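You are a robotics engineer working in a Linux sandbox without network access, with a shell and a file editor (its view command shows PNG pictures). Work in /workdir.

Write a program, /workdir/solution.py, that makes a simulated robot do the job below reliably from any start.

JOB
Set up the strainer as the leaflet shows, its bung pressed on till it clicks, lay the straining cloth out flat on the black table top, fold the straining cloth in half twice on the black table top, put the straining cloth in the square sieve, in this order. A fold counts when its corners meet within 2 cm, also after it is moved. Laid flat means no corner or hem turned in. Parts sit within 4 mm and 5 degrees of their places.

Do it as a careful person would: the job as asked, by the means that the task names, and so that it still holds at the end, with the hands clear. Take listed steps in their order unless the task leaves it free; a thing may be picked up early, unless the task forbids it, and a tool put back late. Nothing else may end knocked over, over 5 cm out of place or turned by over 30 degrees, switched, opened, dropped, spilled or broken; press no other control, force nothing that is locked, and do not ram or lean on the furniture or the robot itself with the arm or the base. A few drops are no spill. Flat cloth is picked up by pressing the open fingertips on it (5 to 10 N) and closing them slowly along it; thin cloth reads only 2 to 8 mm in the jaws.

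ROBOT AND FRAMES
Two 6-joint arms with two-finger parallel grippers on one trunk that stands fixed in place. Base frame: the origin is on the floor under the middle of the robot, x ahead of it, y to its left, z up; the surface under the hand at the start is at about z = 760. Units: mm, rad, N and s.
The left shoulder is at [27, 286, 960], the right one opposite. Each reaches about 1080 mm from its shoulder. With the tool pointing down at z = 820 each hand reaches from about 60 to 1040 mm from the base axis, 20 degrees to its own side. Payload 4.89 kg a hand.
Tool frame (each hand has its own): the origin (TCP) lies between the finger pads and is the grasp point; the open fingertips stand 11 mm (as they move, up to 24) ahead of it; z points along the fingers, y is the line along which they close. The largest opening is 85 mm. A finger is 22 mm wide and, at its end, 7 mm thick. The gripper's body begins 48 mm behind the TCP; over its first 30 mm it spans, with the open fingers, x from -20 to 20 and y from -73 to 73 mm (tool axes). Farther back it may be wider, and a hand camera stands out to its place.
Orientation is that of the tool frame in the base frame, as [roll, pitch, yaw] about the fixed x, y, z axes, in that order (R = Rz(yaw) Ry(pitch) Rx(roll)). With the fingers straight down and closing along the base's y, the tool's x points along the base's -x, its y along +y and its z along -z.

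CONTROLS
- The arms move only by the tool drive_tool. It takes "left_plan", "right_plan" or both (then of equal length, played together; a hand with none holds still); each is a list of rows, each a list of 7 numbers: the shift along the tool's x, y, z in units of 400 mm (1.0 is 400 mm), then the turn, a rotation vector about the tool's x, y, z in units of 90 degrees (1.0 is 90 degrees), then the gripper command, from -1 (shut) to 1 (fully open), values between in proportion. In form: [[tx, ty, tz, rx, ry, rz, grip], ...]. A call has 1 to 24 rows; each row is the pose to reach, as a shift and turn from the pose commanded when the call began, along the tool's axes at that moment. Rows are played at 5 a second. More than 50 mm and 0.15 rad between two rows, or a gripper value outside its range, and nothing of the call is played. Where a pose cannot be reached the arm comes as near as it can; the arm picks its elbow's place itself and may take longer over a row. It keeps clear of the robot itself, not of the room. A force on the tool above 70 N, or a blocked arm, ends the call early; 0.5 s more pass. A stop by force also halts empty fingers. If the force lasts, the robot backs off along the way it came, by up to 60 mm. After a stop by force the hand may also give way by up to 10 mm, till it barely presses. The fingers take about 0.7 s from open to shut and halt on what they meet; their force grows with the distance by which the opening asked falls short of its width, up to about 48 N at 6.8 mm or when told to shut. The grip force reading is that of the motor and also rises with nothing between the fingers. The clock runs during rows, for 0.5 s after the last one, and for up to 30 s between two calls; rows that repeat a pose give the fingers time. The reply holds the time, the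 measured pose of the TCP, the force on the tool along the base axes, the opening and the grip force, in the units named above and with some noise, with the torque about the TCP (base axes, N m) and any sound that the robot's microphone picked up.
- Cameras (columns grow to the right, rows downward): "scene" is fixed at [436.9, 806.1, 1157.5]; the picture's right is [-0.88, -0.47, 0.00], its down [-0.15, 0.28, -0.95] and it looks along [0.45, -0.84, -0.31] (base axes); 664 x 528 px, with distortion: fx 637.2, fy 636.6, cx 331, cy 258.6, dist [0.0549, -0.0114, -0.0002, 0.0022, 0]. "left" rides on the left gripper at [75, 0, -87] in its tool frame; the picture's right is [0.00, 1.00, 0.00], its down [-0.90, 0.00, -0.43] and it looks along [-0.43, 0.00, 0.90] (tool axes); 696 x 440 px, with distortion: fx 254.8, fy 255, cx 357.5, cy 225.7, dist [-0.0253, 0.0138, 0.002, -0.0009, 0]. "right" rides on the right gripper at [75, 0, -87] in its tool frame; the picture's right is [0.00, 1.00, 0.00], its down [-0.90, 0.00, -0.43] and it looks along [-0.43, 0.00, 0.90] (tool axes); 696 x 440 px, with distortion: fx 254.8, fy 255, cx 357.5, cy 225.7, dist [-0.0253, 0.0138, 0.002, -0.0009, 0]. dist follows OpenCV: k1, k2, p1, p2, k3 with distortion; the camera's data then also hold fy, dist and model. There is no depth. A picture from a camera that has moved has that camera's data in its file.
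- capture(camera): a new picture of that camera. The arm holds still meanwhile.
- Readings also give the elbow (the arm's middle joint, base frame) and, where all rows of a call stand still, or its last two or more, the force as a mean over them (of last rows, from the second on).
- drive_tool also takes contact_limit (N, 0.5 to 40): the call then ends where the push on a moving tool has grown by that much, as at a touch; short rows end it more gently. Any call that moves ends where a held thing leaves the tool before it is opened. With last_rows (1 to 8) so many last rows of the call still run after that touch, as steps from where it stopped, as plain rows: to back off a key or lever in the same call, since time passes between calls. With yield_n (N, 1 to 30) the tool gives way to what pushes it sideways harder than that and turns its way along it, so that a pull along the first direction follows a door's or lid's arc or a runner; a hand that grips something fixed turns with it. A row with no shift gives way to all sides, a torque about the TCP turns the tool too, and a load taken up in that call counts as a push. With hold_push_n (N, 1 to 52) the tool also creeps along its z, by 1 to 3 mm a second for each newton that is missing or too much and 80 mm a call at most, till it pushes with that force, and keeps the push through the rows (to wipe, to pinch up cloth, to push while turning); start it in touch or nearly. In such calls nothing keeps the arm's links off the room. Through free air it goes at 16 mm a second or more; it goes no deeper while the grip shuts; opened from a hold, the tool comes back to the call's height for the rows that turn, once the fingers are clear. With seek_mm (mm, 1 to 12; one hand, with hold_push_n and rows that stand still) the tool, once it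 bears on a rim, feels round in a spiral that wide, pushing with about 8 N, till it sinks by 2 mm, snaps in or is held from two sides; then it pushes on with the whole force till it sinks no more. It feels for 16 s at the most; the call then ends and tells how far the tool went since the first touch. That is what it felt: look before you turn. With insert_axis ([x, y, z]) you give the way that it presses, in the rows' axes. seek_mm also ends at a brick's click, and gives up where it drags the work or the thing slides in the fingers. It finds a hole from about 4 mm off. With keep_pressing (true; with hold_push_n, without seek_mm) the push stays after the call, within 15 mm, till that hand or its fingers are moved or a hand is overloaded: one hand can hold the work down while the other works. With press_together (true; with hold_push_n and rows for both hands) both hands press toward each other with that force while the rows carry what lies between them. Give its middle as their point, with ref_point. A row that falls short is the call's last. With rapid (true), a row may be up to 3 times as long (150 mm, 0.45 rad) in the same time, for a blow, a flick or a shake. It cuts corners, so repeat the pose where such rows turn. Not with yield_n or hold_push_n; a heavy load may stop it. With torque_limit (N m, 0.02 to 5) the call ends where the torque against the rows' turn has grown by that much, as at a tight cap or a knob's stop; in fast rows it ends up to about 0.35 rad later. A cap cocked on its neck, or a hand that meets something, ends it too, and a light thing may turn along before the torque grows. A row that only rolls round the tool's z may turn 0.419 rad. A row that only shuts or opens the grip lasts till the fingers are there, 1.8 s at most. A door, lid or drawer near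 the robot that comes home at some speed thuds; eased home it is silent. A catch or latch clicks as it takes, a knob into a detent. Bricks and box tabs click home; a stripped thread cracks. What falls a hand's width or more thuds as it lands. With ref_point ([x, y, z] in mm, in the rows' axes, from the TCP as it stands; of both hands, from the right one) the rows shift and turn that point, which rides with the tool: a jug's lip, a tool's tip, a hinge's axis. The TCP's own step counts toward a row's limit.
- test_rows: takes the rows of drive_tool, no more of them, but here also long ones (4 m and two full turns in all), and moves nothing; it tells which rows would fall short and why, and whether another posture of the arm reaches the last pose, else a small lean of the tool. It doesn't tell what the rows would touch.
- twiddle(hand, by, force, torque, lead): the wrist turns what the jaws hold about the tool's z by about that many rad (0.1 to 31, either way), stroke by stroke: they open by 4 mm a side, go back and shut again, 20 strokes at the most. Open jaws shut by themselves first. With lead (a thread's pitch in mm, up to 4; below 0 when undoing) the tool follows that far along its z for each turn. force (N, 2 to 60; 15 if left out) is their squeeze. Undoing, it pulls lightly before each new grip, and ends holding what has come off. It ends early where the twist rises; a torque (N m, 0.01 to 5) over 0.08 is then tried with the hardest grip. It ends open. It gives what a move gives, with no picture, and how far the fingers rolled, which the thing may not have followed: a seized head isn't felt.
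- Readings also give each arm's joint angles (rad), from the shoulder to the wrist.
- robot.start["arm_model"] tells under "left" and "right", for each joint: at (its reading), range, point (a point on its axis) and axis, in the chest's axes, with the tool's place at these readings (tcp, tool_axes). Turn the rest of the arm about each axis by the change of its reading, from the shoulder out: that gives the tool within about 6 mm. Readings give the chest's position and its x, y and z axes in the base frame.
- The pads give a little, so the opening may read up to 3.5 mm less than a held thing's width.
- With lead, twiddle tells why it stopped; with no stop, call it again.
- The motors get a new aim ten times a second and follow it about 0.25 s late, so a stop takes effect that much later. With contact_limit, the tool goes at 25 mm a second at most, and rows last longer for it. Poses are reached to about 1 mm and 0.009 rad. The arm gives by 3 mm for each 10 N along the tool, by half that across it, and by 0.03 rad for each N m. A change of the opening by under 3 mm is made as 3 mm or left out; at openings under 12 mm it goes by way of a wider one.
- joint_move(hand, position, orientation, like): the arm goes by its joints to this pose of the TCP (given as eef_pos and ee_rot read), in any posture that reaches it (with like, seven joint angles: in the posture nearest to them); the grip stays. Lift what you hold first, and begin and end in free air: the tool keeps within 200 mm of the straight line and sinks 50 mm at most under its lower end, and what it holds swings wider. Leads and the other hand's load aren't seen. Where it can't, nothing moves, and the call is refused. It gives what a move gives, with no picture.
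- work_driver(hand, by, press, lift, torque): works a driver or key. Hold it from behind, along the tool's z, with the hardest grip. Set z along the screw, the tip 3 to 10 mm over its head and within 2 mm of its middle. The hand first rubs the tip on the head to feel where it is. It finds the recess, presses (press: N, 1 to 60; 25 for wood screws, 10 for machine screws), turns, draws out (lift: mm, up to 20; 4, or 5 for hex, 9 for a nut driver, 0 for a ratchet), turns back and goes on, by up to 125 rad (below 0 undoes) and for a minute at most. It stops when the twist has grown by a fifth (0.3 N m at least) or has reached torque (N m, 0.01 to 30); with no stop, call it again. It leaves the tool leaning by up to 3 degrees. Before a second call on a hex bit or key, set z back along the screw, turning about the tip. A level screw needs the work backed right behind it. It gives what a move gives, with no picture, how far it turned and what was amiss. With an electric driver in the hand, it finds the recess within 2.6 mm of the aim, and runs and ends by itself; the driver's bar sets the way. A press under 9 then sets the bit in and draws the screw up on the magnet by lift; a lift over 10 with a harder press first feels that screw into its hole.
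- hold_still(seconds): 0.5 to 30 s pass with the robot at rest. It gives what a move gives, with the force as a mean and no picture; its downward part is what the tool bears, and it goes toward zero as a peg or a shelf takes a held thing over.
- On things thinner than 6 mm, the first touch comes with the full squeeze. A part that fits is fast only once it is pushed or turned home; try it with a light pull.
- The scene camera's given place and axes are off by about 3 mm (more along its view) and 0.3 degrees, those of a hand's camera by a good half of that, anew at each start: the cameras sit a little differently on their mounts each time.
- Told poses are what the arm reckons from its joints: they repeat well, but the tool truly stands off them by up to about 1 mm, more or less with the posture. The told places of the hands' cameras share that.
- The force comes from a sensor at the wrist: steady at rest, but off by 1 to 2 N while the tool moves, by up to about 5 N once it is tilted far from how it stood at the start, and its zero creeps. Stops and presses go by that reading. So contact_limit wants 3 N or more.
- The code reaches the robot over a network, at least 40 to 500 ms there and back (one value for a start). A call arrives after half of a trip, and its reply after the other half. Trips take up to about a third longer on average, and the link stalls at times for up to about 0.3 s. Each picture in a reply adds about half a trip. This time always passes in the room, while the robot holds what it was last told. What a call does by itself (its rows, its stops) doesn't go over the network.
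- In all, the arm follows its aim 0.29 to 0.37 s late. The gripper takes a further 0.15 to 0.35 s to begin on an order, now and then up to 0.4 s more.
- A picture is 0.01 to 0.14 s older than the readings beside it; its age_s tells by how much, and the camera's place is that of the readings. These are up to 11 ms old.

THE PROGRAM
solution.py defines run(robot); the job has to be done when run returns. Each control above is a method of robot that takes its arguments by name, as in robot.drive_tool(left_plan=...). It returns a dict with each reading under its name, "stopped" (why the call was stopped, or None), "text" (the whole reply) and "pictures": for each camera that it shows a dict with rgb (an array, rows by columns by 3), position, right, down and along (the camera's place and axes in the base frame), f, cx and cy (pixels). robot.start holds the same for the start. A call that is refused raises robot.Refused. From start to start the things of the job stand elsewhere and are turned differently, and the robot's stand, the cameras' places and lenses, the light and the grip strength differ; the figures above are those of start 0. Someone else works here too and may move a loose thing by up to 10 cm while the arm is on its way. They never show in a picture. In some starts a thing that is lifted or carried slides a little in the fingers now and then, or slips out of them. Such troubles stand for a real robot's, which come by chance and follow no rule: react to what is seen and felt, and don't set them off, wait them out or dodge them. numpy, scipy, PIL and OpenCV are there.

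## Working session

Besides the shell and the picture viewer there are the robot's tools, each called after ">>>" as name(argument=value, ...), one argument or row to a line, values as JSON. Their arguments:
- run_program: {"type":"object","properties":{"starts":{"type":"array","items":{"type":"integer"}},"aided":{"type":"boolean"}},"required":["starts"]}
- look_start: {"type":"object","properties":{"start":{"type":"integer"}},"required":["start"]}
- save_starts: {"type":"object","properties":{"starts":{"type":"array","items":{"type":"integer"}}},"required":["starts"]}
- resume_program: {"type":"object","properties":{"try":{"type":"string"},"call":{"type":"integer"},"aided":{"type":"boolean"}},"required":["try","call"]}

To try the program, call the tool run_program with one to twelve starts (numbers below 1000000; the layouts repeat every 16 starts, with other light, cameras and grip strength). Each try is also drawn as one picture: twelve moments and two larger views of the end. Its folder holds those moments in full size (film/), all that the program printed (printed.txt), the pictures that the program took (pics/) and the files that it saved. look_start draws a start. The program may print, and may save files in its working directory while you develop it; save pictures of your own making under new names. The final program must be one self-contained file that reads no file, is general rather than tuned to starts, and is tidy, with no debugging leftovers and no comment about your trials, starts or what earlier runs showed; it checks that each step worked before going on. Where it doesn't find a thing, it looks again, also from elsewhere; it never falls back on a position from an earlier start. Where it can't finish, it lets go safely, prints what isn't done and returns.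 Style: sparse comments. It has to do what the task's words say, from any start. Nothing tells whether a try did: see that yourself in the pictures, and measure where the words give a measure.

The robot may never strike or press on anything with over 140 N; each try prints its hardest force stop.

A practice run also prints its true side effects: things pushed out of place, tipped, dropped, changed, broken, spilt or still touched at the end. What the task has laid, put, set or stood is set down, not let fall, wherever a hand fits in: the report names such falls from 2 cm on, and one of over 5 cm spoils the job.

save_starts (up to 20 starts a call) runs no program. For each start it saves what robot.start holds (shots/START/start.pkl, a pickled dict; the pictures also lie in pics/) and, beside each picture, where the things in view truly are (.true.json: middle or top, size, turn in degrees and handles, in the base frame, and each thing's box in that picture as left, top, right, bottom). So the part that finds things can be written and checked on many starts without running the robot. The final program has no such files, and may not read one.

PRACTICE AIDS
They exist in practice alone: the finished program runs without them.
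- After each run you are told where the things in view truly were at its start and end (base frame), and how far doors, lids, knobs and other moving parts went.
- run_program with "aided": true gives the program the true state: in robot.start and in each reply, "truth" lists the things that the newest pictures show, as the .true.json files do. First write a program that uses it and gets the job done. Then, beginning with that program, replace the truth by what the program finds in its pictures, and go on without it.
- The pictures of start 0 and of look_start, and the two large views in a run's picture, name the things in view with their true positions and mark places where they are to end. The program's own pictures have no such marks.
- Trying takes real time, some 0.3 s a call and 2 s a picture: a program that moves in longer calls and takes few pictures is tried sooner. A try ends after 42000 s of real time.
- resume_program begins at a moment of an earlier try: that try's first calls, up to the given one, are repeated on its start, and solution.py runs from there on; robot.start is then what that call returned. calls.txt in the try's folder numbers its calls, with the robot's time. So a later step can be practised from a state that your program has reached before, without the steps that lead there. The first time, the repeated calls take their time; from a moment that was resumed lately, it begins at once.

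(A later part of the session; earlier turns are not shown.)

```bash
cd /workdir/dev; cat e_arms.py g_outline.py
```

```text
# ---------------------------------------------------------------- the arms

def gripper_points(opening):
    """Points on the skin of the gripper and its camera, in the tool's frame."""
    w, tip = opening / 2, tip_length(opening)
    layers = [(tip, 11, w, w + 7), (tip - 22, 12, w, w + 14), (tip - 44, 16, w, w + 26), (tip - 62, 20, 0, max(w + 31, 52))]
    points = [[x, s * y, z] for z, half, inner, outer in layers for s in (-1, 1)
              for x in (-half, 0, half) for y in np.linspace(inner, outer, 3)]
    ring = np.array([toward(a) for a in np.arange(12) * np.pi / 6])
    camera = box_corners((50, 75, 98), (-24, 0, 24), (-72, -115))
    return np.vstack([points, ring * 44 - UP * 75, ring * 46 - UP * 140, ring * 62 - UP * 200, camera])


class Arms:
    def __init__(self, robot, table):
        self.robot, self.table = robot, table
        self.now = robot.start
        self.asked = {h: 85.0 if self.width(h) > 83 else self.width(h) for h in HANDS}
        self.mount = {h: np.zeros(6) for h in HANDS}
        self.load = {h: np.zeros((0, 3)) for h in HANDS}
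        self.sounds = ""
        chest = np.array(robot.start["chest position"], float)
        self.base = {h: chest + robot.start["arm_model"][h]["point"][0] for h in HANDS}

    def pos(self, hand):
        return np.array(self.now[hand + "_eef_pos"], float)

    def rot(self, hand):
        return Rotation.from_euler("xyz", self.now[hand + "_ee_rot"]).as_matrix()

    def width(self, hand):
        return self.now[hand + "_gripper_width"]

    def holds(self, hand):
        squeezes = self.asked[hand] == 0 or self.now[hand + "_grasp_force"] > 8
        return squeezes and self.width(hand) > self.asked[hand] + 0.4

    def tip(self, hand):
        return self.pos(hand) + self.rot(hand)[:, 2] * tip_length(self.width(hand))

    def force(self, hand):
        return np.array(self.now[hand + "_ft_force"], float)

    def torque(self, hand):
        return np.array(self.now[hand + "_wrist_torque"], float)

    def look(self, camera):
        pic = self.robot.capture(camera=camera)["pictures"][camera]
        return View(pic, self.width(camera), self.mount[camera]) if camera in HANDS else View(pic)

    def rest(self, seconds=0.5):
        self.now = self.robot.hold_still(seconds=seconds)

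    def azimuth(self, hand, p, R):
        """The direction of the arm's plane."""
        wrist = p - 242 * R[:, 2] - self.base[hand]
        aside = np.arcsin(min(133 / max(norm(wrist[:2]), 1), 1))
        return bearing(wrist) + (aside if hand == "left" else -aside)

    def slack(self, hand, p, R):
        """How many mm, roughly, the pose lies within the arm's reach; below 0 if outside."""
        wrist = p - 242 * R[:, 2] - self.base[hand]
        azimuth = self.azimuth(hand, p, R)
        out, across = toward(azimuth), toward(azimuth + np.pi / 2)
        elbow_side = wrist - 100 * unit(np.cross(R[:, 2], across))
        span = np.hypot(elbow_side @ out, elbow_side[2])
        twist = abs(wrap(heading_of(R) - azimuth))
        return min(803 - span, span - 200, 400 * (2.9 - twist))

    def balls(self, hand, p, R):
        """The hand, wrist and forearm as balls: x, y, z and radius."""
        azimuth = self.azimuth(hand, p, R)
        out, across = toward(azimuth), toward(azimuth + np.pi / 2)
        wrist = p - 242 * R[:, 2]
        link = wrist - 104 * unit(np.cross(R[:, 2], across))
        cuff = link + across * (135 if hand == "left" else -135)
        reach = cuff - self.base[hand]
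        rise = np.arctan2(reach[2], reach @ out) + np.arccos(min((norm(reach) ** 2 + 26961) / (850 * norm(reach)), 1))
        elbow = self.base[hand] + 425 * (out * np.cos(rise) + UP * np.sin(rise))
        knuckle, camera = R[:, 1] * 48 - R[:, 2] * 55, p + R @ CAMERA_AT
        parts = [(p + knuckle, p + knuckle - R[:, 1] * 96, 26), (p, wrist - 20 * R[:, 2], 43), (camera, camera, 24),
                 (wrist, link, 45), (link, cuff, 45), (cuff, elbow, 46)]
        return np.vstack([np.linspace(np.r_[a, r], np.r_[b, r], int(norm(b - a) / 25) + 2) for a, b, r in parts])

    def gap(self, poses):
        """The least distance between the arms; a hand without a pose stays where it is."""
        a, b = (self.balls(h, *poses.get(h, (self.pos(h), self.rot(h)))[:2]) for h in HANDS)
        return float((np.linalg.norm(a[:, None, :3] - b[:, :3], axis=2) - a[:, None, 3] - b[:, 3]).min())

    def least_gap(self, paths):
        return min(self.gap(dict(zip(paths, poses))) for poses in zip(*paths.values()))

    def clearance(self, p, R, points, heights):
        world = p + points @ R.T
        return float((world[:, 2] - self.table.grid.value(heights, world, TABLE)).min())

    def plans(self, paths):
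        plans = {}
        for hand, path in paths.items():
            p0, R0, rotvec, rows = self.pos(hand), self.rot(hand), np.zeros(3), []
            for p, R, opening in path:
                short = Rotation.from_matrix(R0.T @ R).as_rotvec()
                rotvec = min((short, short - 2 * np.pi * unit(short)), key=lambda v, last=rotvec: norm(v - last))
                rows.append(np.r_[R0.T @ (p - p0) / 400, rotvec / (np.pi / 2), np.clip(opening / 42.5 - 1, -1, 1)].tolist())
            plans[hand + "_plan"] = rows
        return plans

    def reaches(self, ways):
        """Whether the hands can go through these waypoints together."""
        paths = self.rows(ways, 40.0, 0.16)
        if self.least_gap(paths) < min(ARM_GAP - 6, self.gap({}) - 1):
            return False
        count = max(len(path) for path in paths.values())
        picks = np.unique(np.linspace(0, count - 1, 24).round().astype(int))
        try:
            reply = self.robot.test_rows(**self.plans({h: [path[k] for k in picks] for h, path in paths.items()}))
        except self.robot.Refused:
            return False
        return "fall short" not in reply["text"]

    def play(self, paths, **options):
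        """Runs lists of (position, rotation, opening). True if a touch ended them."""
        count = max(len(path) for path in paths.values())
        for first in range(0, count, 24):
            part = {hand: [path[min(k, len(path) - 1)] for k in range(first, min(first + 24, count))]
                    for hand, path in paths.items()}
            plans = self.plans(part)
            self.asked.update({hand: rows[-1][2] for hand, rows in part.items()})
            try:
                self.now = self.robot.drive_tool(**plans, **options)
            except self.robot.Refused as refusal:
                self.rest()
                raise Mishap(f"a move was refused: {refusal}")
            self.sounds += " ".join(line for line in self.now["text"].splitlines() if line.startswith("heard"))
            why = self.now["stopped"]
            if why and ("as much as was asked" in why or "seek_mm" in options):
                return True
            if why:
                raise (Slipped if "left the tool" in why else Mishap)(why)
            for hand, path in paths.items():
                goal = path[min(first + 24, len(path)) - 1][0]
                if any(key.startswith(hand + " hand out of reach") for key in self.now) and norm(self.pos(hand) - goal) > 10:
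                    raise Mishap(f"the {hand} hand can't get there")
        return False

    def rows(self, ways, step, angle=0.13):
        """Even rows through each hand's waypoints (position, rotation, opening); None keeps a value."""
        paths = {hand: [] for hand in ways}
        last = {hand: (self.pos(hand), self.rot(hand), self.asked[hand]) for hand in ways}
        for stage in zip(*ways.values()):
            legs, count = {}, 1
            for hand, way in zip(ways, stage):
                p0, R0, _ = last[hand]
                way = (*way, None, None)[:3]
                p, R, opening = (old if new is None else new for old, new in zip(last[hand], way))
                p = np.asarray(p, float)
                a0, a1 = self.azimuth(hand, p0, R0), self.azimuth(hand, p, R)
                swing = wrap(heading_of(R) - a1) - wrap(heading_of(R0) - a0) + wrap(a1 - a0)
                tilt = Rotation.from_matrix(R0.T @ turn(-UP * swing) @ R).as_rotvec()
                legs[hand], last[hand] = (p0, R0, p, swing, tilt, opening), (p, R, opening)
                count = max(count, norm(p - p0) / step, np.hypot(swing, norm(tilt)) / angle)
            count = int(np.ceil(count))
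            for hand, (p0, R0, p, swing, tilt, opening) in legs.items():
                paths[hand] += [(p0 + (p - p0) * f, turn(UP * swing * f) @ R0 @ turn(tilt * f), opening)
                                for f in np.arange(1, count + 1) / count]
        return paths

    def move_all(self, ways, step=44.0, **options):
        return self.play(self.rows(ways, step), **options)

    def move(self, hand, p=None, R=None, opening=None, step=44.0, **options):
        return self.move_all({hand: [(p, R, opening)]}, step, **options)

    def settle(self, hand, p, R):
        for _ in range(3):
            if norm(self.pos(hand) - p) < 0.45 and Rotation.from_matrix(R.T @ self.rot(hand)).magnitude() < 0.0025:
                return
            self.move(hand, p, R)

    def jaws(self, hand, opening):
        self.play({hand: [(self.pos(hand), self.rot(hand), opening)] * 3})

    def route(self, hand, p, R, opening=None, margin=18.0):
        """Waypoints up, across at the least height that clears everything, and down."""
        p0, R0 = self.pos(hand), self.rot(hand)
        opening = self.asked[hand] if opening is None else opening
        points = np.vstack([gripper_points(max(opening, self.width(hand))), self.load[hand]])
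        heights = self.table.heights(margin=12)
        level = self.rows({hand: [(at(p, p0[2]), R)]}, 20.0)[hand]
        z = p0[2] + margin - min(self.clearance(q, Q, points, heights) for q, Q, _ in level + [(p0, R0, 0)])
        if z <= min(p0[2], p[2]):
            return [(p0, R0), (p, R, opening), (p,)]
        return [(at(p0, max(z, p0[2])), R0), (at(p, max(z, p[2])), R, opening), (p,)]

    def travel(self, hand, p, R, opening=None, step=44.0):
        self.give_way(OTHER[hand], p)
        self.move_all({hand: self.route(hand, p, R, opening)}, step)
        if norm(self.pos(hand) - p) > 4:
            self.move(hand, p, R, step=step)
        if norm(self.pos(hand) - p) > 8:
            raise Mishap(f"the {hand} hand doesn't get to its place")

    def home(self, hand):
        return at(self.base[hand] + [380, 40 if hand == "left" else -40, 0], TABLE + 270), down()

    def park(self, hand):
        if norm(self.pos(hand) - self.home(hand)[0]) > 20:
            self.move_all({hand: self.route(hand, *self.home(hand), margin=40)})

    def give_way(self, hand, p):
        """Parks an idle hand that is near where the other one is going."""
        side = 1 if hand == "left" else -1
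        inner = min(side * self.pos(hand)[1], side * self.base[hand][1])
        if not self.holds(hand) and inner - max(side * p[1], side * self.pos(OTHER[hand])[1]) < 330:
            self.park(hand)

    def eye_pose(self, hand, target, heading, height, ahead, lean=0.0):
        """A pose with the camera so far over and behind the target, or as near to that as is safe."""
        heights, points = self.table.heights(margin=12), gripper_points(85)
        inward = unit(at(self.base[hand] - target, 0))
        for back in np.arange(0, 260, 15.0):
            R = down(heading, lean)
            p = target + UP * height - toward(heading) * ahead + inward * back - R @ CAMERA_AT
            if self.slack(hand, p, R) > 0 and self.clearance(p, R, points, heights) > 25:
                return p, R
        return None

    def inspect(self, hand, target, heading, height, ahead, opening=85.0):
        for change in (0, 0.5, -0.5, 1.0, -1.0, np.pi):
            pose = self.eye_pose(hand, np.asarray(target, float)[:3], heading + change, height, ahead)
            if pose is not None:
                self.travel(hand, *pose, opening)
                return self.look(hand)
        raise Mishap(f"the {hand} hand can't look there")



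# ---------------------------------------------------------------- the cloth in pictures

def fit_line(points):
    """A point on the line through points, and its direction from the first to the last."""
    middle = points.mean(0)
    d = np.linalg.svd(points - middle, full_matrices=False)[2][0]
    return middle, d * np.sign(d @ (points[-1] - points[0]))


def cross(a, b):
    return a[..., 0] * b[..., 1] - a[..., 1] * b[..., 0]


def crossing(a, b):
    return a[0] + a[1] * cross(b[0] - a[0], b[1]) / (cross(a[1], b[1]) or 1e-9)


class Corner:
    """A point of the outline where it turns sharply, and how much it looks like one of the cloth's own corners."""

    def __init__(self, outline, index):
        self.index = index
        runs = [outline.stretch(index, index + s * 160) for s in (1, -1)]
        lines = [fit_line(run[3:20]) for run in runs]
        self.tip, self.blunt = outline.points[index], norm(crossing(*lines) - outline.points[index])
        if self.blunt < 12:
            self.tip = (self.tip + crossing(*lines)) / 2
        self.angle = np.degrees(np.arccos(np.clip(lines[0][1] @ lines[1][1], -1, 1)))
        self.hems = [at(d, 0) for _, d in lines]
        self.inward = unit(sum(self.hems))
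        self.straight = []
        for run, (middle, d) in zip(runs, lines):
            off = np.abs(cross(run - middle, d)) - 0.08 * np.linalg.norm(run - self.tip, axis=1)
            self.straight.append(outline.SPACING * (3 + np.argmax(np.r_[off[3:] > 1.5, True])))
        inside = self.tip + np.array([a * lines[0][1] + b * lines[1][1]
                                      for a in range(6, 50, 3) for b in range(6, 56 - a, 3)])
        inside = np.c_[inside, np.full(len(inside), TABLE + 2)]
        levels = [np.log(v.sample(v.grey, inside) + 10) for v in outline.views if v.sees(inside).all()]
        self.rough = np.mean([level.std() for level in levels]) if levels else 0.1
        self.quality = np.exp(-0.5 * ((self.angle - 90) / 16) ** 2 - max(self.blunt - 3, 0) / 8 - self.rough / 0.15)
        self.quality *= np.clip(min(self.straight) / 70, 0.4, 1)


class Outline:
    """The cloth's outline on a level, as evenly spaced points, anticlockwise."""

    SPACING = 2.0

    def __init__(self, views, grid, blob, unknown):
        self.views = views
        contour = max(cv2.findContours(blob.astype(np.uint8), cv2.RETR_EXTERNAL, cv2.CHAIN_APPROX_NONE)[0], key=len)
        points = ndimage.gaussian_filter1d(grid.place(contour[:, 0, ::-1]), 1.0, axis=0, mode="wrap")
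        self.area = cross(points, np.roll(points, -1, 0)).sum() / 2
        points, self.area = points[::int(np.sign(self.area))], abs(self.area)
        way = np.r_[0, np.cumsum(np.linalg.norm(np.diff(points, axis=0), axis=1))]
        self.points = np.stack([np.interp(np.arange(0, way[-1], self.SPACING), way, c) for c in points.T], 1)
        self.cut = grid.value(morph(unknown, cv2.MORPH_DILATE, 3), self.points, True)
        self.middle = (self.points.min(0) + self.points.max(0)) / 2

    @classmethod
    def find(cls, views, zones, masks, near, z=TABLE + 2):
        grid = Grid(near[:2] - 450, near[:2] + 450, 1.25)
        plane = grid.plane(z)
        seen = np.array([v.sample((zone & (v.clear > 0)).astype(np.uint8) * 255, plane) > 250 for v, zone in zip(views, zones)])
        hit = np.array([v.sample(mask.astype(np.uint8) * 255, plane) > 127 for v, mask in zip(views, masks)])
        found = blobs(morph((hit | ~seen).all(0) & seen.any(0), cv2.MORPH_OPEN, 1), 4000 / grid.step ** 2)
        return cls(views, grid, found[0], ~seen.any(0)) if found else None

    def stretch(self, first, last):
        return self.points[np.arange(first, last, 1 if last > first else -1) % len(self.points)]

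    def corners(self):
        ahead, behind = (np.roll(self.points, s * 12, 0) - self.points for s in (-1, 1))
        inner = np.arctan2(cross(ahead, behind), (ahead * behind).sum(1)) % (2 * np.pi)
        sharpest = (inner == ndimage.minimum_filter1d(inner, 21, mode="wrap")) & (inner < np.radians(145))
        return [Corner(self, i) for i in np.flatnonzero(sharpest & ~ndimage.maximum_filter1d(self.cut, 15, mode="wrap"))]

    def hem(self, corner, sense):
        """The outline from a corner on, for as long as it runs without a kink."""
        run = self.stretch(corner.index, corner.index + sense * 165)
        heading = np.unwrap(np.arctan2(*(run[8:] - run[:-8]).T[::-1]))
        kink = np.abs(heading[8:] - heading[:-8]) > 0.5
        kink |= np.abs(heading[8:] - heading[4]) > 0.8
        kink[:6] = False
        return run[:10 + np.argmax(np.r_[kink, True])]

    def to_bulge(self, corner, rng):
        """The outline from a corner to a place that stands well out to one side of it."""
        offsets = self.points - corner.tip
        score = np.abs(cross(offsets, unit(offsets.mean(0)))) + 25 * np.sign(cross(offsets, offsets.mean(0))) * rng.normal()
        score -= np.maximum(np.abs(np.linalg.norm(offsets, axis=1) - rng.uniform(170, 250)) - 30, 0)
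        count = int(wrap(np.argmax(score) - corner.index, len(self.points)))
        return self.stretch(corner.index, corner.index + np.sign(count) * max(abs(count) + 13, 40))

    def steps(self, a, b):
        return int(wrap(b.index - a.index, len(self.points)))

    def between(self, a, b):
        """The outline's length between two corners, the shorter way round, and how far it strays from straight."""
        run = self.stretch(a.index, a.index + self.steps(a, b))
        return len(run) * self.SPACING, np.abs(cross(run - a.tip, unit(b.tip - a.tip))).max()

    def quad(self):
        """The four corners of the best quadrilateral, how far the outline misses each, and its worst stray."""
        box = cv2.boxPoints(cv2.minAreaRect(self.points.astype(np.float32)))
        box = box[np.argsort([bearing(c - box.mean(0)) for c in box])]
        ends = [int(np.argmax(self.points @ (unit(c - box[k - 1]) + unit(c - box[(k + 1) % 4])))) for k, c in enumerate(box)]
        sides = [self.stretch(a, a + max((b - a) % len(self.points), 12)) for a, b in zip(ends, np.roll(ends, -1))]
        lines = [[fit_line(part) for part in (side[4:][:len(side) // 3 + 2], side[:-4][-len(side) // 3 - 2:])] for side in sides]
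        corners = np.array([crossing(lines[k - 1][1], lines[k][0]) for k in range(4)])
        blunt = np.array([np.linalg.norm(self.points - c, axis=1).min() for c in corners])
        stray = max(np.abs(cross(side - corners[k], unit(corners[(k + 1) % 4] - corners[k]))).max() for k, side in enumerate(sides))
        return corners, blunt, stray


def side_lengths(corners):
    return np.linalg.norm(np.roll(corners, -1, 0) - corners, axis=1)
```

```bash
cd /workdir/dev; sed -n 1,380p f_strainer.py
```

```text
# ---------------------------------------------------------------- the job

class Bench:
    """Finding things, and the grasps that all parts share."""

    def __init__(self, robot):
        self.table = Table()
        self.arms = Arms(robot, self.table)
        self.pan = self.sieve = self.sighting = self.lead = None

    def overview(self, shift=0.0):
        views = []
        for x, lean in ((400.0, -0.1), (690.0, 0.0)):
            self.arms.move_all({h: [(at(self.arms.pos(h), max(self.arms.pos(h)[2], TABLE + 300)),),
                                    ([x + shift, y + shift, TABLE + 440], down(0, lean), 85.0)]
                                for h, y in zip(HANDS, (260, -210))}, 48.0)
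            views += [self.arms.look(h) for h in HANDS]
        return views

    def survey(self):
        table = self.table
        for shift in (0.0, 60.0, -50.0):
            views = self.overview(shift)
            pan = search_pan(views)
            if pan is not None and table.find_top(views) and table.find_board(views) and table.find_leaflet(views):
                break
        else:
            raise GiveUp("the table, the pan, the board or the leaflet can't be seen")
        self.set_pan(pan)
        table.trim_top()
        self.note_loose_things(views)
        return views

    def note_loose_things(self, views):
        table = self.table
        sieve = search_sieve(views, table.grid)
        if sieve is not None:
            self.mark_sieve(sieve)
        cloth = table.cloth_in(views)
        if cloth is not None:
            table.things["cloth"] = morph(cloth, cv2.MORPH_DILATE, 1), CLOTH_HEAP

    def set_pan(self, pose):
        self.pan = pose
        grid = self.table.grid
        outer, inner = (grid.polygon(square(pose, pose[2], PAN_SIDE + extra)) for extra in (2, -12))
        self.table.things.update(pan=(outer, PAN_HEIGHT), walls=(outer & ~inner, PAN_HEIGHT))

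    def mark_sieve(self, pose):
        self.table.mark("sieve", square(pose, pose[3], SIEVE_SIDE + 2), pose[2] - TABLE + 2)

    def pan_point(self, x=0.0, y=0.0, z=0.0):
        return at(self.pan, TABLE) + turn(UP * self.pan[2]) @ [x, y, z]

    def calibrate_on_pan(self):
        """Measures the pan from several sides, and with it how the left camera sits on its hand."""
        arms = self.arms
        for _ in range(3):
            rim = self.pan_point(z=PAN_HEIGHT)
            radial = bearing(rim - arms.base["left"])
            views = [arms.inspect("left", rim, radial + h, height, ahead)
                     for h, height, ahead in ((0.1, 300, 50), (1.6, 250, 30), (-1.3, 260, 30), (-1.3, 170, 40))]
            pose, mount, share = fit_outline(views, [v.grey for v in views], pan_outline, self.pan, [20, 20, 0.2], 2,
                                             (9, 4, 2.5, 2), arms.mount["left"])
            notches = notch_evidence(views, pose)
            print("pan", pose, mount, share, notches)
            if share > 0.8 and abs(notches) > 1.5:
                pose[2] = wrap(pose[2] + (notches < 0) * np.pi / 2, np.pi)
                arms.mount["left"] = mount
                return self.set_pan(pose)
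            self.search_for_pan()
        raise GiveUp("the pan can't be made out")

    def search_for_pan(self):
        pose = search_pan(self.overview(np.random.uniform(-40, 40)))
        if pose is not None:
            self.set_pan(pose)

    def recheck_pan(self, view):
        """Follows small shifts of the pan; a large one is a mishap."""
        for reaches in ((4, 2.5, 2), (14, 7, 3, 2)):
            pose, _, share = fit_outline([view], [view.grey], pan_outline, self.pan, [3, 3, 0.03], 2, reaches)
            if share > 0.7:
                break
        print("recheck", pose - self.pan, share)
        if share < 0.55:
            raise PanMoved("the pan isn't where it was")
        self.set_pan(pose)

    def best_pose(self, hand, options, opening, without):
        """Of (position, rotation, merit) the best one that the hand reaches without touching anything else."""
        arms, points = self.arms, gripper_points(opening)
        maps = [self.table.heights(without, margin) for margin in (0, 6, 15)]
        best = None
        for p, R, merit, *rest in options:
            slack = min(arms.slack(hand, p, R), arms.slack(hand, p + UP * 110, R))
            clear = [arms.clearance(p, R, points, heights) > -1.5 for heights in maps]
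            score = merit + min(slack, 40) / 40 + 3 * clear[0] + sum(clear)
            hard = arms.clearance(p, R, points, self.table.heights(without + ("cloth",))) if not clear[0] else 0
            if slack > 0 and hard > -1.5 and (best is None or score > best[0]):
                best = score, p, R, *rest
        return None if best is None else best[1:]

    def grasp(self, hand, p, R, opening, shut, widths, still_there=None):
        """Goes down to p with the fingers open, shuts them, and checks that they hold something of that width."""
        arms = self.arms
        arms.travel(hand, p + UP * 32, R, opening)
        if still_there and not still_there(arms.look(hand)):
            raise Mishap("it has been moved")
        touched = arms.move(hand, p, R, step=5.0, contact_limit=6)
        if touched and arms.pos(hand)[2] > p[2] + 6:
            arms.move(hand, p + UP * 50)
            raise Mishap("the fingers met something on the way down")
        if touched:
            arms.move(hand, arms.pos(hand) + UP * 0.8)
        arms.jaws(hand, shut)
        if not widths[0] < arms.width(hand) < widths[1]:
            arms.jaws(hand, opening)
            arms.move(hand, p + UP * 50)
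            raise Mishap("the fingers didn't get hold of it")

    def let_go(self, hand, opening, rise=45.0):
        arms = self.arms
        arms.jaws(hand, opening)
        arms.load[hand] = np.zeros((0, 3))
        arms.move(hand, arms.pos(hand) - arms.rot(hand)[:, 2] * rise, step=20.0)

    def set_down(self, hand, p, R, opening):
        """Lowers what the hand holds till it stands, about at the pose p, and lets go."""
        arms = self.arms
        arms.travel(hand, p + UP * 14, R, step=32.0)
        arms.move(hand, p - UP * 8, R, step=4.0, contact_limit=4)
        self.let_go(hand, opening)

    def free_spot(self, size, yaws, without=(), near=(480.0, 0.0), hands=HANDS):
        """The place and yaw for a rectangle on the bare table, within the hands' reach and near a given place."""
        grid, room = self.table.grid, self.table.room(without).astype(np.float32)
        reach = np.max([np.linalg.norm(grid.xy - self.arms.base[h][:2], axis=2) for h in hands], axis=0)
        cost = 0.03 * np.linalg.norm(grid.xy - near[:2], axis=2)
        cost += np.maximum(reach - 760, 0) + np.maximum(340 - grid.xy[..., 0], 0)
        half = norm(size) / 2 + grid.step
        window = Grid((-half, -half), (half, half), grid.step)
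        best = None
        for k, yaw in enumerate(yaws):
            kernel = window.polygon(square((0, 0), yaw, *size)).astype(np.uint8)
            taken = cv2.filter2D((room == 0).astype(np.float32), -1, kernel / kernel.sum())
            score = np.minimum(cv2.erode(room, kernel), 30) - 300 * taken - cost - 0.5 * k
            cell = np.unravel_index(np.argmax(score), grid.shape)
            if best is None or score[cell] > best[0]:
                best = score[cell], grid.place(cell), yaw
        return best[1:]

    def recover(self):
        """After a mishap: sets down whatever a hand still holds, and lifts both hands clear."""
        arms = self.arms
        arms.rest()
        for hand in HANDS:
            try:
                if len(arms.load[hand]):
                    self.lead = arms.pos(hand) + arms.rot(hand) @ arms.load[hand].mean(0)
                if len(arms.load[hand]) and arms.width(hand) > 0.6 and arms.asked[hand] < arms.width(hand):
                    p, R = arms.pos(hand), arms.rot(hand)
                    load = arms.load[hand] @ R.T
                    middle, size, angle = cv2.minAreaRect(load[:, :2].astype(np.float32))
                    spot, _ = self.free_spot(np.array(size) + 60, [np.radians(angle)], near=p, hands=(hand,))
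                    self.set_down(hand, at(spot - middle, TABLE - load[:, 2].min()), R, arms.width(hand) + 16)
                    self.lead = spot
            except Mishap as mishap:
                print("while setting down:", mishap)
            arms.load[hand] = np.zeros((0, 3))
            try:
                if arms.asked[hand] < 14:
                    arms.jaws(hand, arms.width(hand) + 14)
                arms.move(hand, at(arms.pos(hand), max(arms.pos(hand)[2], TABLE + 150)), step=25.0)
            except Mishap as mishap:
                print("while lifting clear:", mishap)

    def persist(self, what, step, tries):
        """Repeats a step till it reports that its work is done."""
        for _ in range(tries):
            try:
                if step():
                    print("done:", what)
                    return
            except Mishap as mishap:
                print(f"{what}: {mishap}")
                self.recover()
                self.sighting = None
                if isinstance(mishap, PanMoved):
                    self.search_for_pan()
                    self.calibrate_on_pan()
        raise GiveUp(f"no success with {what}")


class Strainer(Bench):
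    """The leaflet's steps: bung, bars, sieve."""

    def __init__(self, robot):
        super().__init__(robot)
        self.filled, self.misses, self.strays = set(), [], []
        self.pressed = False

    def look_round(self):
        views = self.overview(np.random.uniform(-40, 40))
        self.note_loose_things(views)
        return views

    def nearer_hand(self, p, reach=860):
        return "left" if norm((p[:3] - self.arms.base["left"])[:2]) < reach or p[1] > -60 else "right"

    # ------------------------------------------------------------ bung

    def measure_bung(self, hand, near):
        """The bung's middle, the direction of its closed end, and a picture from above."""
        radial = bearing(near - self.arms.base[hand])
        views = [self.arms.inspect(hand, near, radial, 230, 100)]
        outline = red_blob(views[0], near)
        if outline is not None:
            near = views[0].on_plane(outline.mean(0), near[2])
        views.append(self.arms.inspect(hand, near, radial, 180, 0))
        found = fit_bung(views, near) or fit_bung(views[1:], near)
        if found is None:
            raise Mishap("the bung isn't where it was")
        centre, axis = found
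        if centre[2] < TABLE + BUNG_SIZE / 2 + 5 and not self.table.grid.value(self.table.things["pan"][0], centre)[0]:
            centre = views[1].on_plane(views[1].project(centre), TABLE + BUNG_SIZE / 2)
        view = views[1]
        if axis[2] < 0.5:
            view = self.arms.inspect(hand, centre, radial + wrap(bearing(axis) - radial, np.pi), 160, 110)
            axis = axis * np.sign(axis @ (view.pos - centre))
        return centre, -axis if shows_hole(view, centre, axis) else axis, views[1]

    def take_bung(self, hand, centre, view, frames, bite):
        """Grips the bung in the best of some (rotation, merit), keeping the fingertips off the cloth."""
        arms, options = self.arms, []
        light = np.log(whiteness(view) + 20)
        for R, merit in frames:
            p = centre - R[:, 2] * (tip_length(BUNG_SIZE) - bite)
            feet = box_corners(np.linspace(-13, 13, 7), (-27, -22, -18, -15, 15, 18, 22, 27), (0,))
            feet = at(centre, TABLE + 6) + feet @ turn(UP * heading_of(R)).T
            swing = abs(wrap(heading_of(R) - heading_of(arms.rot(hand))))
            options.append((p, R, merit - 0.1 * swing - 12 * view.sample(light, feet).mean()))
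        pose = self.best_pose(hand, options, 36, ("bung", "pan", "cloth"))
        if pose is None:
            return None
        self.grasp(hand, *pose, 36, 17, (19.5, 26))
        p, R = arms.pos(hand), arms.rot(hand)
        held = R.T @ (centre - p) * [1, 0, 1]
        arms.load[hand] = held + box_corners((-12, 12), (-12, 12), (-12, 12)) @ R
        arms.move(hand, p + UP * 25, step=12.0)
        return held

    def put_bung_down(self, hand, held, frames):
        place = at(self.free_spot(np.array([90.0, 90.0]), [0.0])[0], TABLE + BUNG_SIZE / 2)
        options = []
        for swing in np.radians(np.arange(-180, 180, 15)):
            for R in (turn(UP * swing) @ R for R in frames):
                options.append((place - R @ held, R, -0.2 * abs(wrap(heading_of(R) - heading_of(self.arms.rot(hand))))))
        pose = self.best_pose(hand, options, 36, ())
        if pose is None:
            raise Mishap("no way to set the bung down")
        self.set_down(hand, *pose, 44)
        return place

    def turn_bung(self, hand, centre, axis, view):
        """Gives a bung that isn't upright a quarter turn, or else brings it to where there is room for that."""
        lying = abs(axis[2]) < 0.5
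        headings = bearing(axis) + np.array([0, np.pi]) if lying else np.radians(np.arange(-180, 180, 20))
        frames = [(down(h, lean), 0.0) for h in headings for lean in (0.58, -0.99)
                  if not lying or lean * (toward(h) @ axis) < 0]
        held = self.take_bung(hand, centre, view, frames, 2.0)
        if held is not None:
            R = self.arms.rot(hand)
            return self.put_bung_down(hand, held, [turn(unit(np.cross(UP, R[:, 2])) * np.pi / 2) @ R])
        held = self.take_bung(hand, centre, view, [(down(h, lean), -abs(lean)) for h in headings for lean in (0, 0.3, -0.3)], 5.0)
        if held is None:
            raise Mishap("no way to reach the bung")
        return self.put_bung_down(hand, held, [self.arms.rot(hand)])

    def press_bung(self, held):
        """Sets the held bung on the nipple and pushes till it clicks."""
        arms = self.arms
        grip = arms.rot("left")
        nipple = self.pan_point(z=NIPPLE_TOP + BUNG_SIZE / 2)
        options = []
        for swing in np.radians(np.arange(-180, 180, 15)):
            R = turn(UP * swing) @ grip
            options.append((nipple - R @ held, R, -0.2 * abs(wrap(heading_of(R) - bearing(nipple - arms.base["left"])))))
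        pose = self.best_pose("left", options, 40, ("pan",))
        if pose is None:
            raise Mishap("no way to reach the nipple")
        p, R = pose
        arms.travel("left", p + UP * 130, R, step=36.0)
        self.recheck_pan(arms.look("left"))
        p = self.pan_point(z=NIPPLE_TOP + BUNG_SIZE / 2) - R @ held
        arms.move("left", p + UP * 8, R, step=30.0)
        arms.settle("left", p + UP * 8, R)
        arms.sounds = ""
        arms.move("left", p - UP * 16, R, step=3.0, contact_limit=6)
        print("touch", arms.pos("left") - p, arms.force("left"))
        arms.load["left"] = np.zeros((0, 3))
        if not self.clicked():
            seek = {"seek_mm": 4} if arms.pos("left")[2] > p[2] - 3 else {}
            arms.play({"left": [(arms.pos("left"), arms.rot("left"), 0.0)] * 8},
                      hold_push_n=45, insert_axis=(R.T @ -UP).tolist(), **seek)
        print("pushed", arms.pos("left") - p, arms.force("left"))
        self.let_go("left", 40, 70)

    def clicked(self):
        return "snap" in self.arms.sounds or "click" in self.arms.sounds

    def push_bung_home(self, centre):
        """Presses on the bung's top with the shut fingertips."""
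        arms = self.arms
        top = centre + UP * (BUNG_SIZE / 2 + tip_length(0))
        options = [(top, down(h), -abs(wrap(h - heading_of(arms.rot("left"))))) for h in np.radians(np.arange(0, 360, 15))]
        pose = self.best_pose("left", options, 0, ("pan",))
        if pose is None:
            raise Mishap("no way to reach the nipple")
        arms.travel("left", top + UP * 60, pose[1], 0.0)
        arms.move("left", top + UP * 6, pose[1], step=25.0)
        arms.settle("left", top + UP * 6, pose[1])
        arms.move("left", top - UP * 8, pose[1], step=3.0, contact_limit=6)
        arms.play({"left": [(arms.pos("left"), arms.rot("left"), 0.0)] * 15}, hold_push_n=52)
        print("pressed", arms.pos("left") - top, arms.force("left"))
        arms.move("left", top + UP * 60, step=20.0)

    def fit_bung_step(self):
        if self.sighting is None:
            self.sighting = search_bung(self.look_round(), self.table.grid)
            if self.sighting is None:
                return False
        near, self.sighting = self.sighting, None
        hand = self.nearer_hand(near)
        centre, axis, view = self.measure_bung(hand, near)
        print("bung", centre, axis, centre - self.pan_point())
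        if axis[2] < 0.5:
            self.sighting = self.turn_bung(hand, centre, axis, view)
            return False
        if norm((centre - self.pan_point())[:2]) < 100:
            self.recheck_pan(view)
        if norm((centre - self.pan_point())[:2]) < 5:
            if centre[2] < TABLE + BUNG_SEAT + 4 and (self.clicked() or self.pressed):
                return True
            self.push_bung_home(centre)
            self.pressed = True
        else:
            frames = [(down(h, lean), -2 * lean) for h in np.radians(np.arange(-180, 180, 15)) for lean in (0, 0.15, 0.3)]
            held = self.take_bung(hand, centre, view, frames, 2.0)
            if held is None:
                raise Mishap("no way to reach the bung")
            if hand == "right":
                self.sighting = self.put_bung_down(hand, held, [self.arms.rot(hand)])
                return False
            self.press_bung(held)
        self.sighting = self.pan_point(z=BUNG_SEAT)
        return False

    # ------------------------------------------------------------ bars

    def seat(self, notch):
        return self.pan_point(0, NOTCHES[notch], NOTCH_FLOOR + BAR_HEIGHT / 2)

    def loose_bars(self, view, z, near=None):
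        """The bars in a picture that aren't in their notches."""
        table = self.table
        window = () if near is None else (near[:2] - 280, near[:2] + 280)
        return [b for b in search_bars(view, z, *window)
                if table.grid.value(table.top & (table.leaflet == 0), b)[0]
                and all(norm(view.on_plane(view.project(b[:3]), self.seat(n)[2]) - self.seat(n)) > 25 for n in self.filled)]

    def find_bar(self):
        """A loose bar: where one was last lost, else on the rails, else anywhere."""
        arms, table = self.arms, self.table
        board = table.grid.xy[table.things["board"][0]]
        places = [(board[board[:, 0] < board[:, 0].min() + 200].mean(0), "right", BAR_ON_RAILS)]
        if self.lead is not None:
            places.insert(0, (self.lead, self.nearer_hand(at(self.lead, TABLE)), TABLE + 12))
        self.lead = None
```

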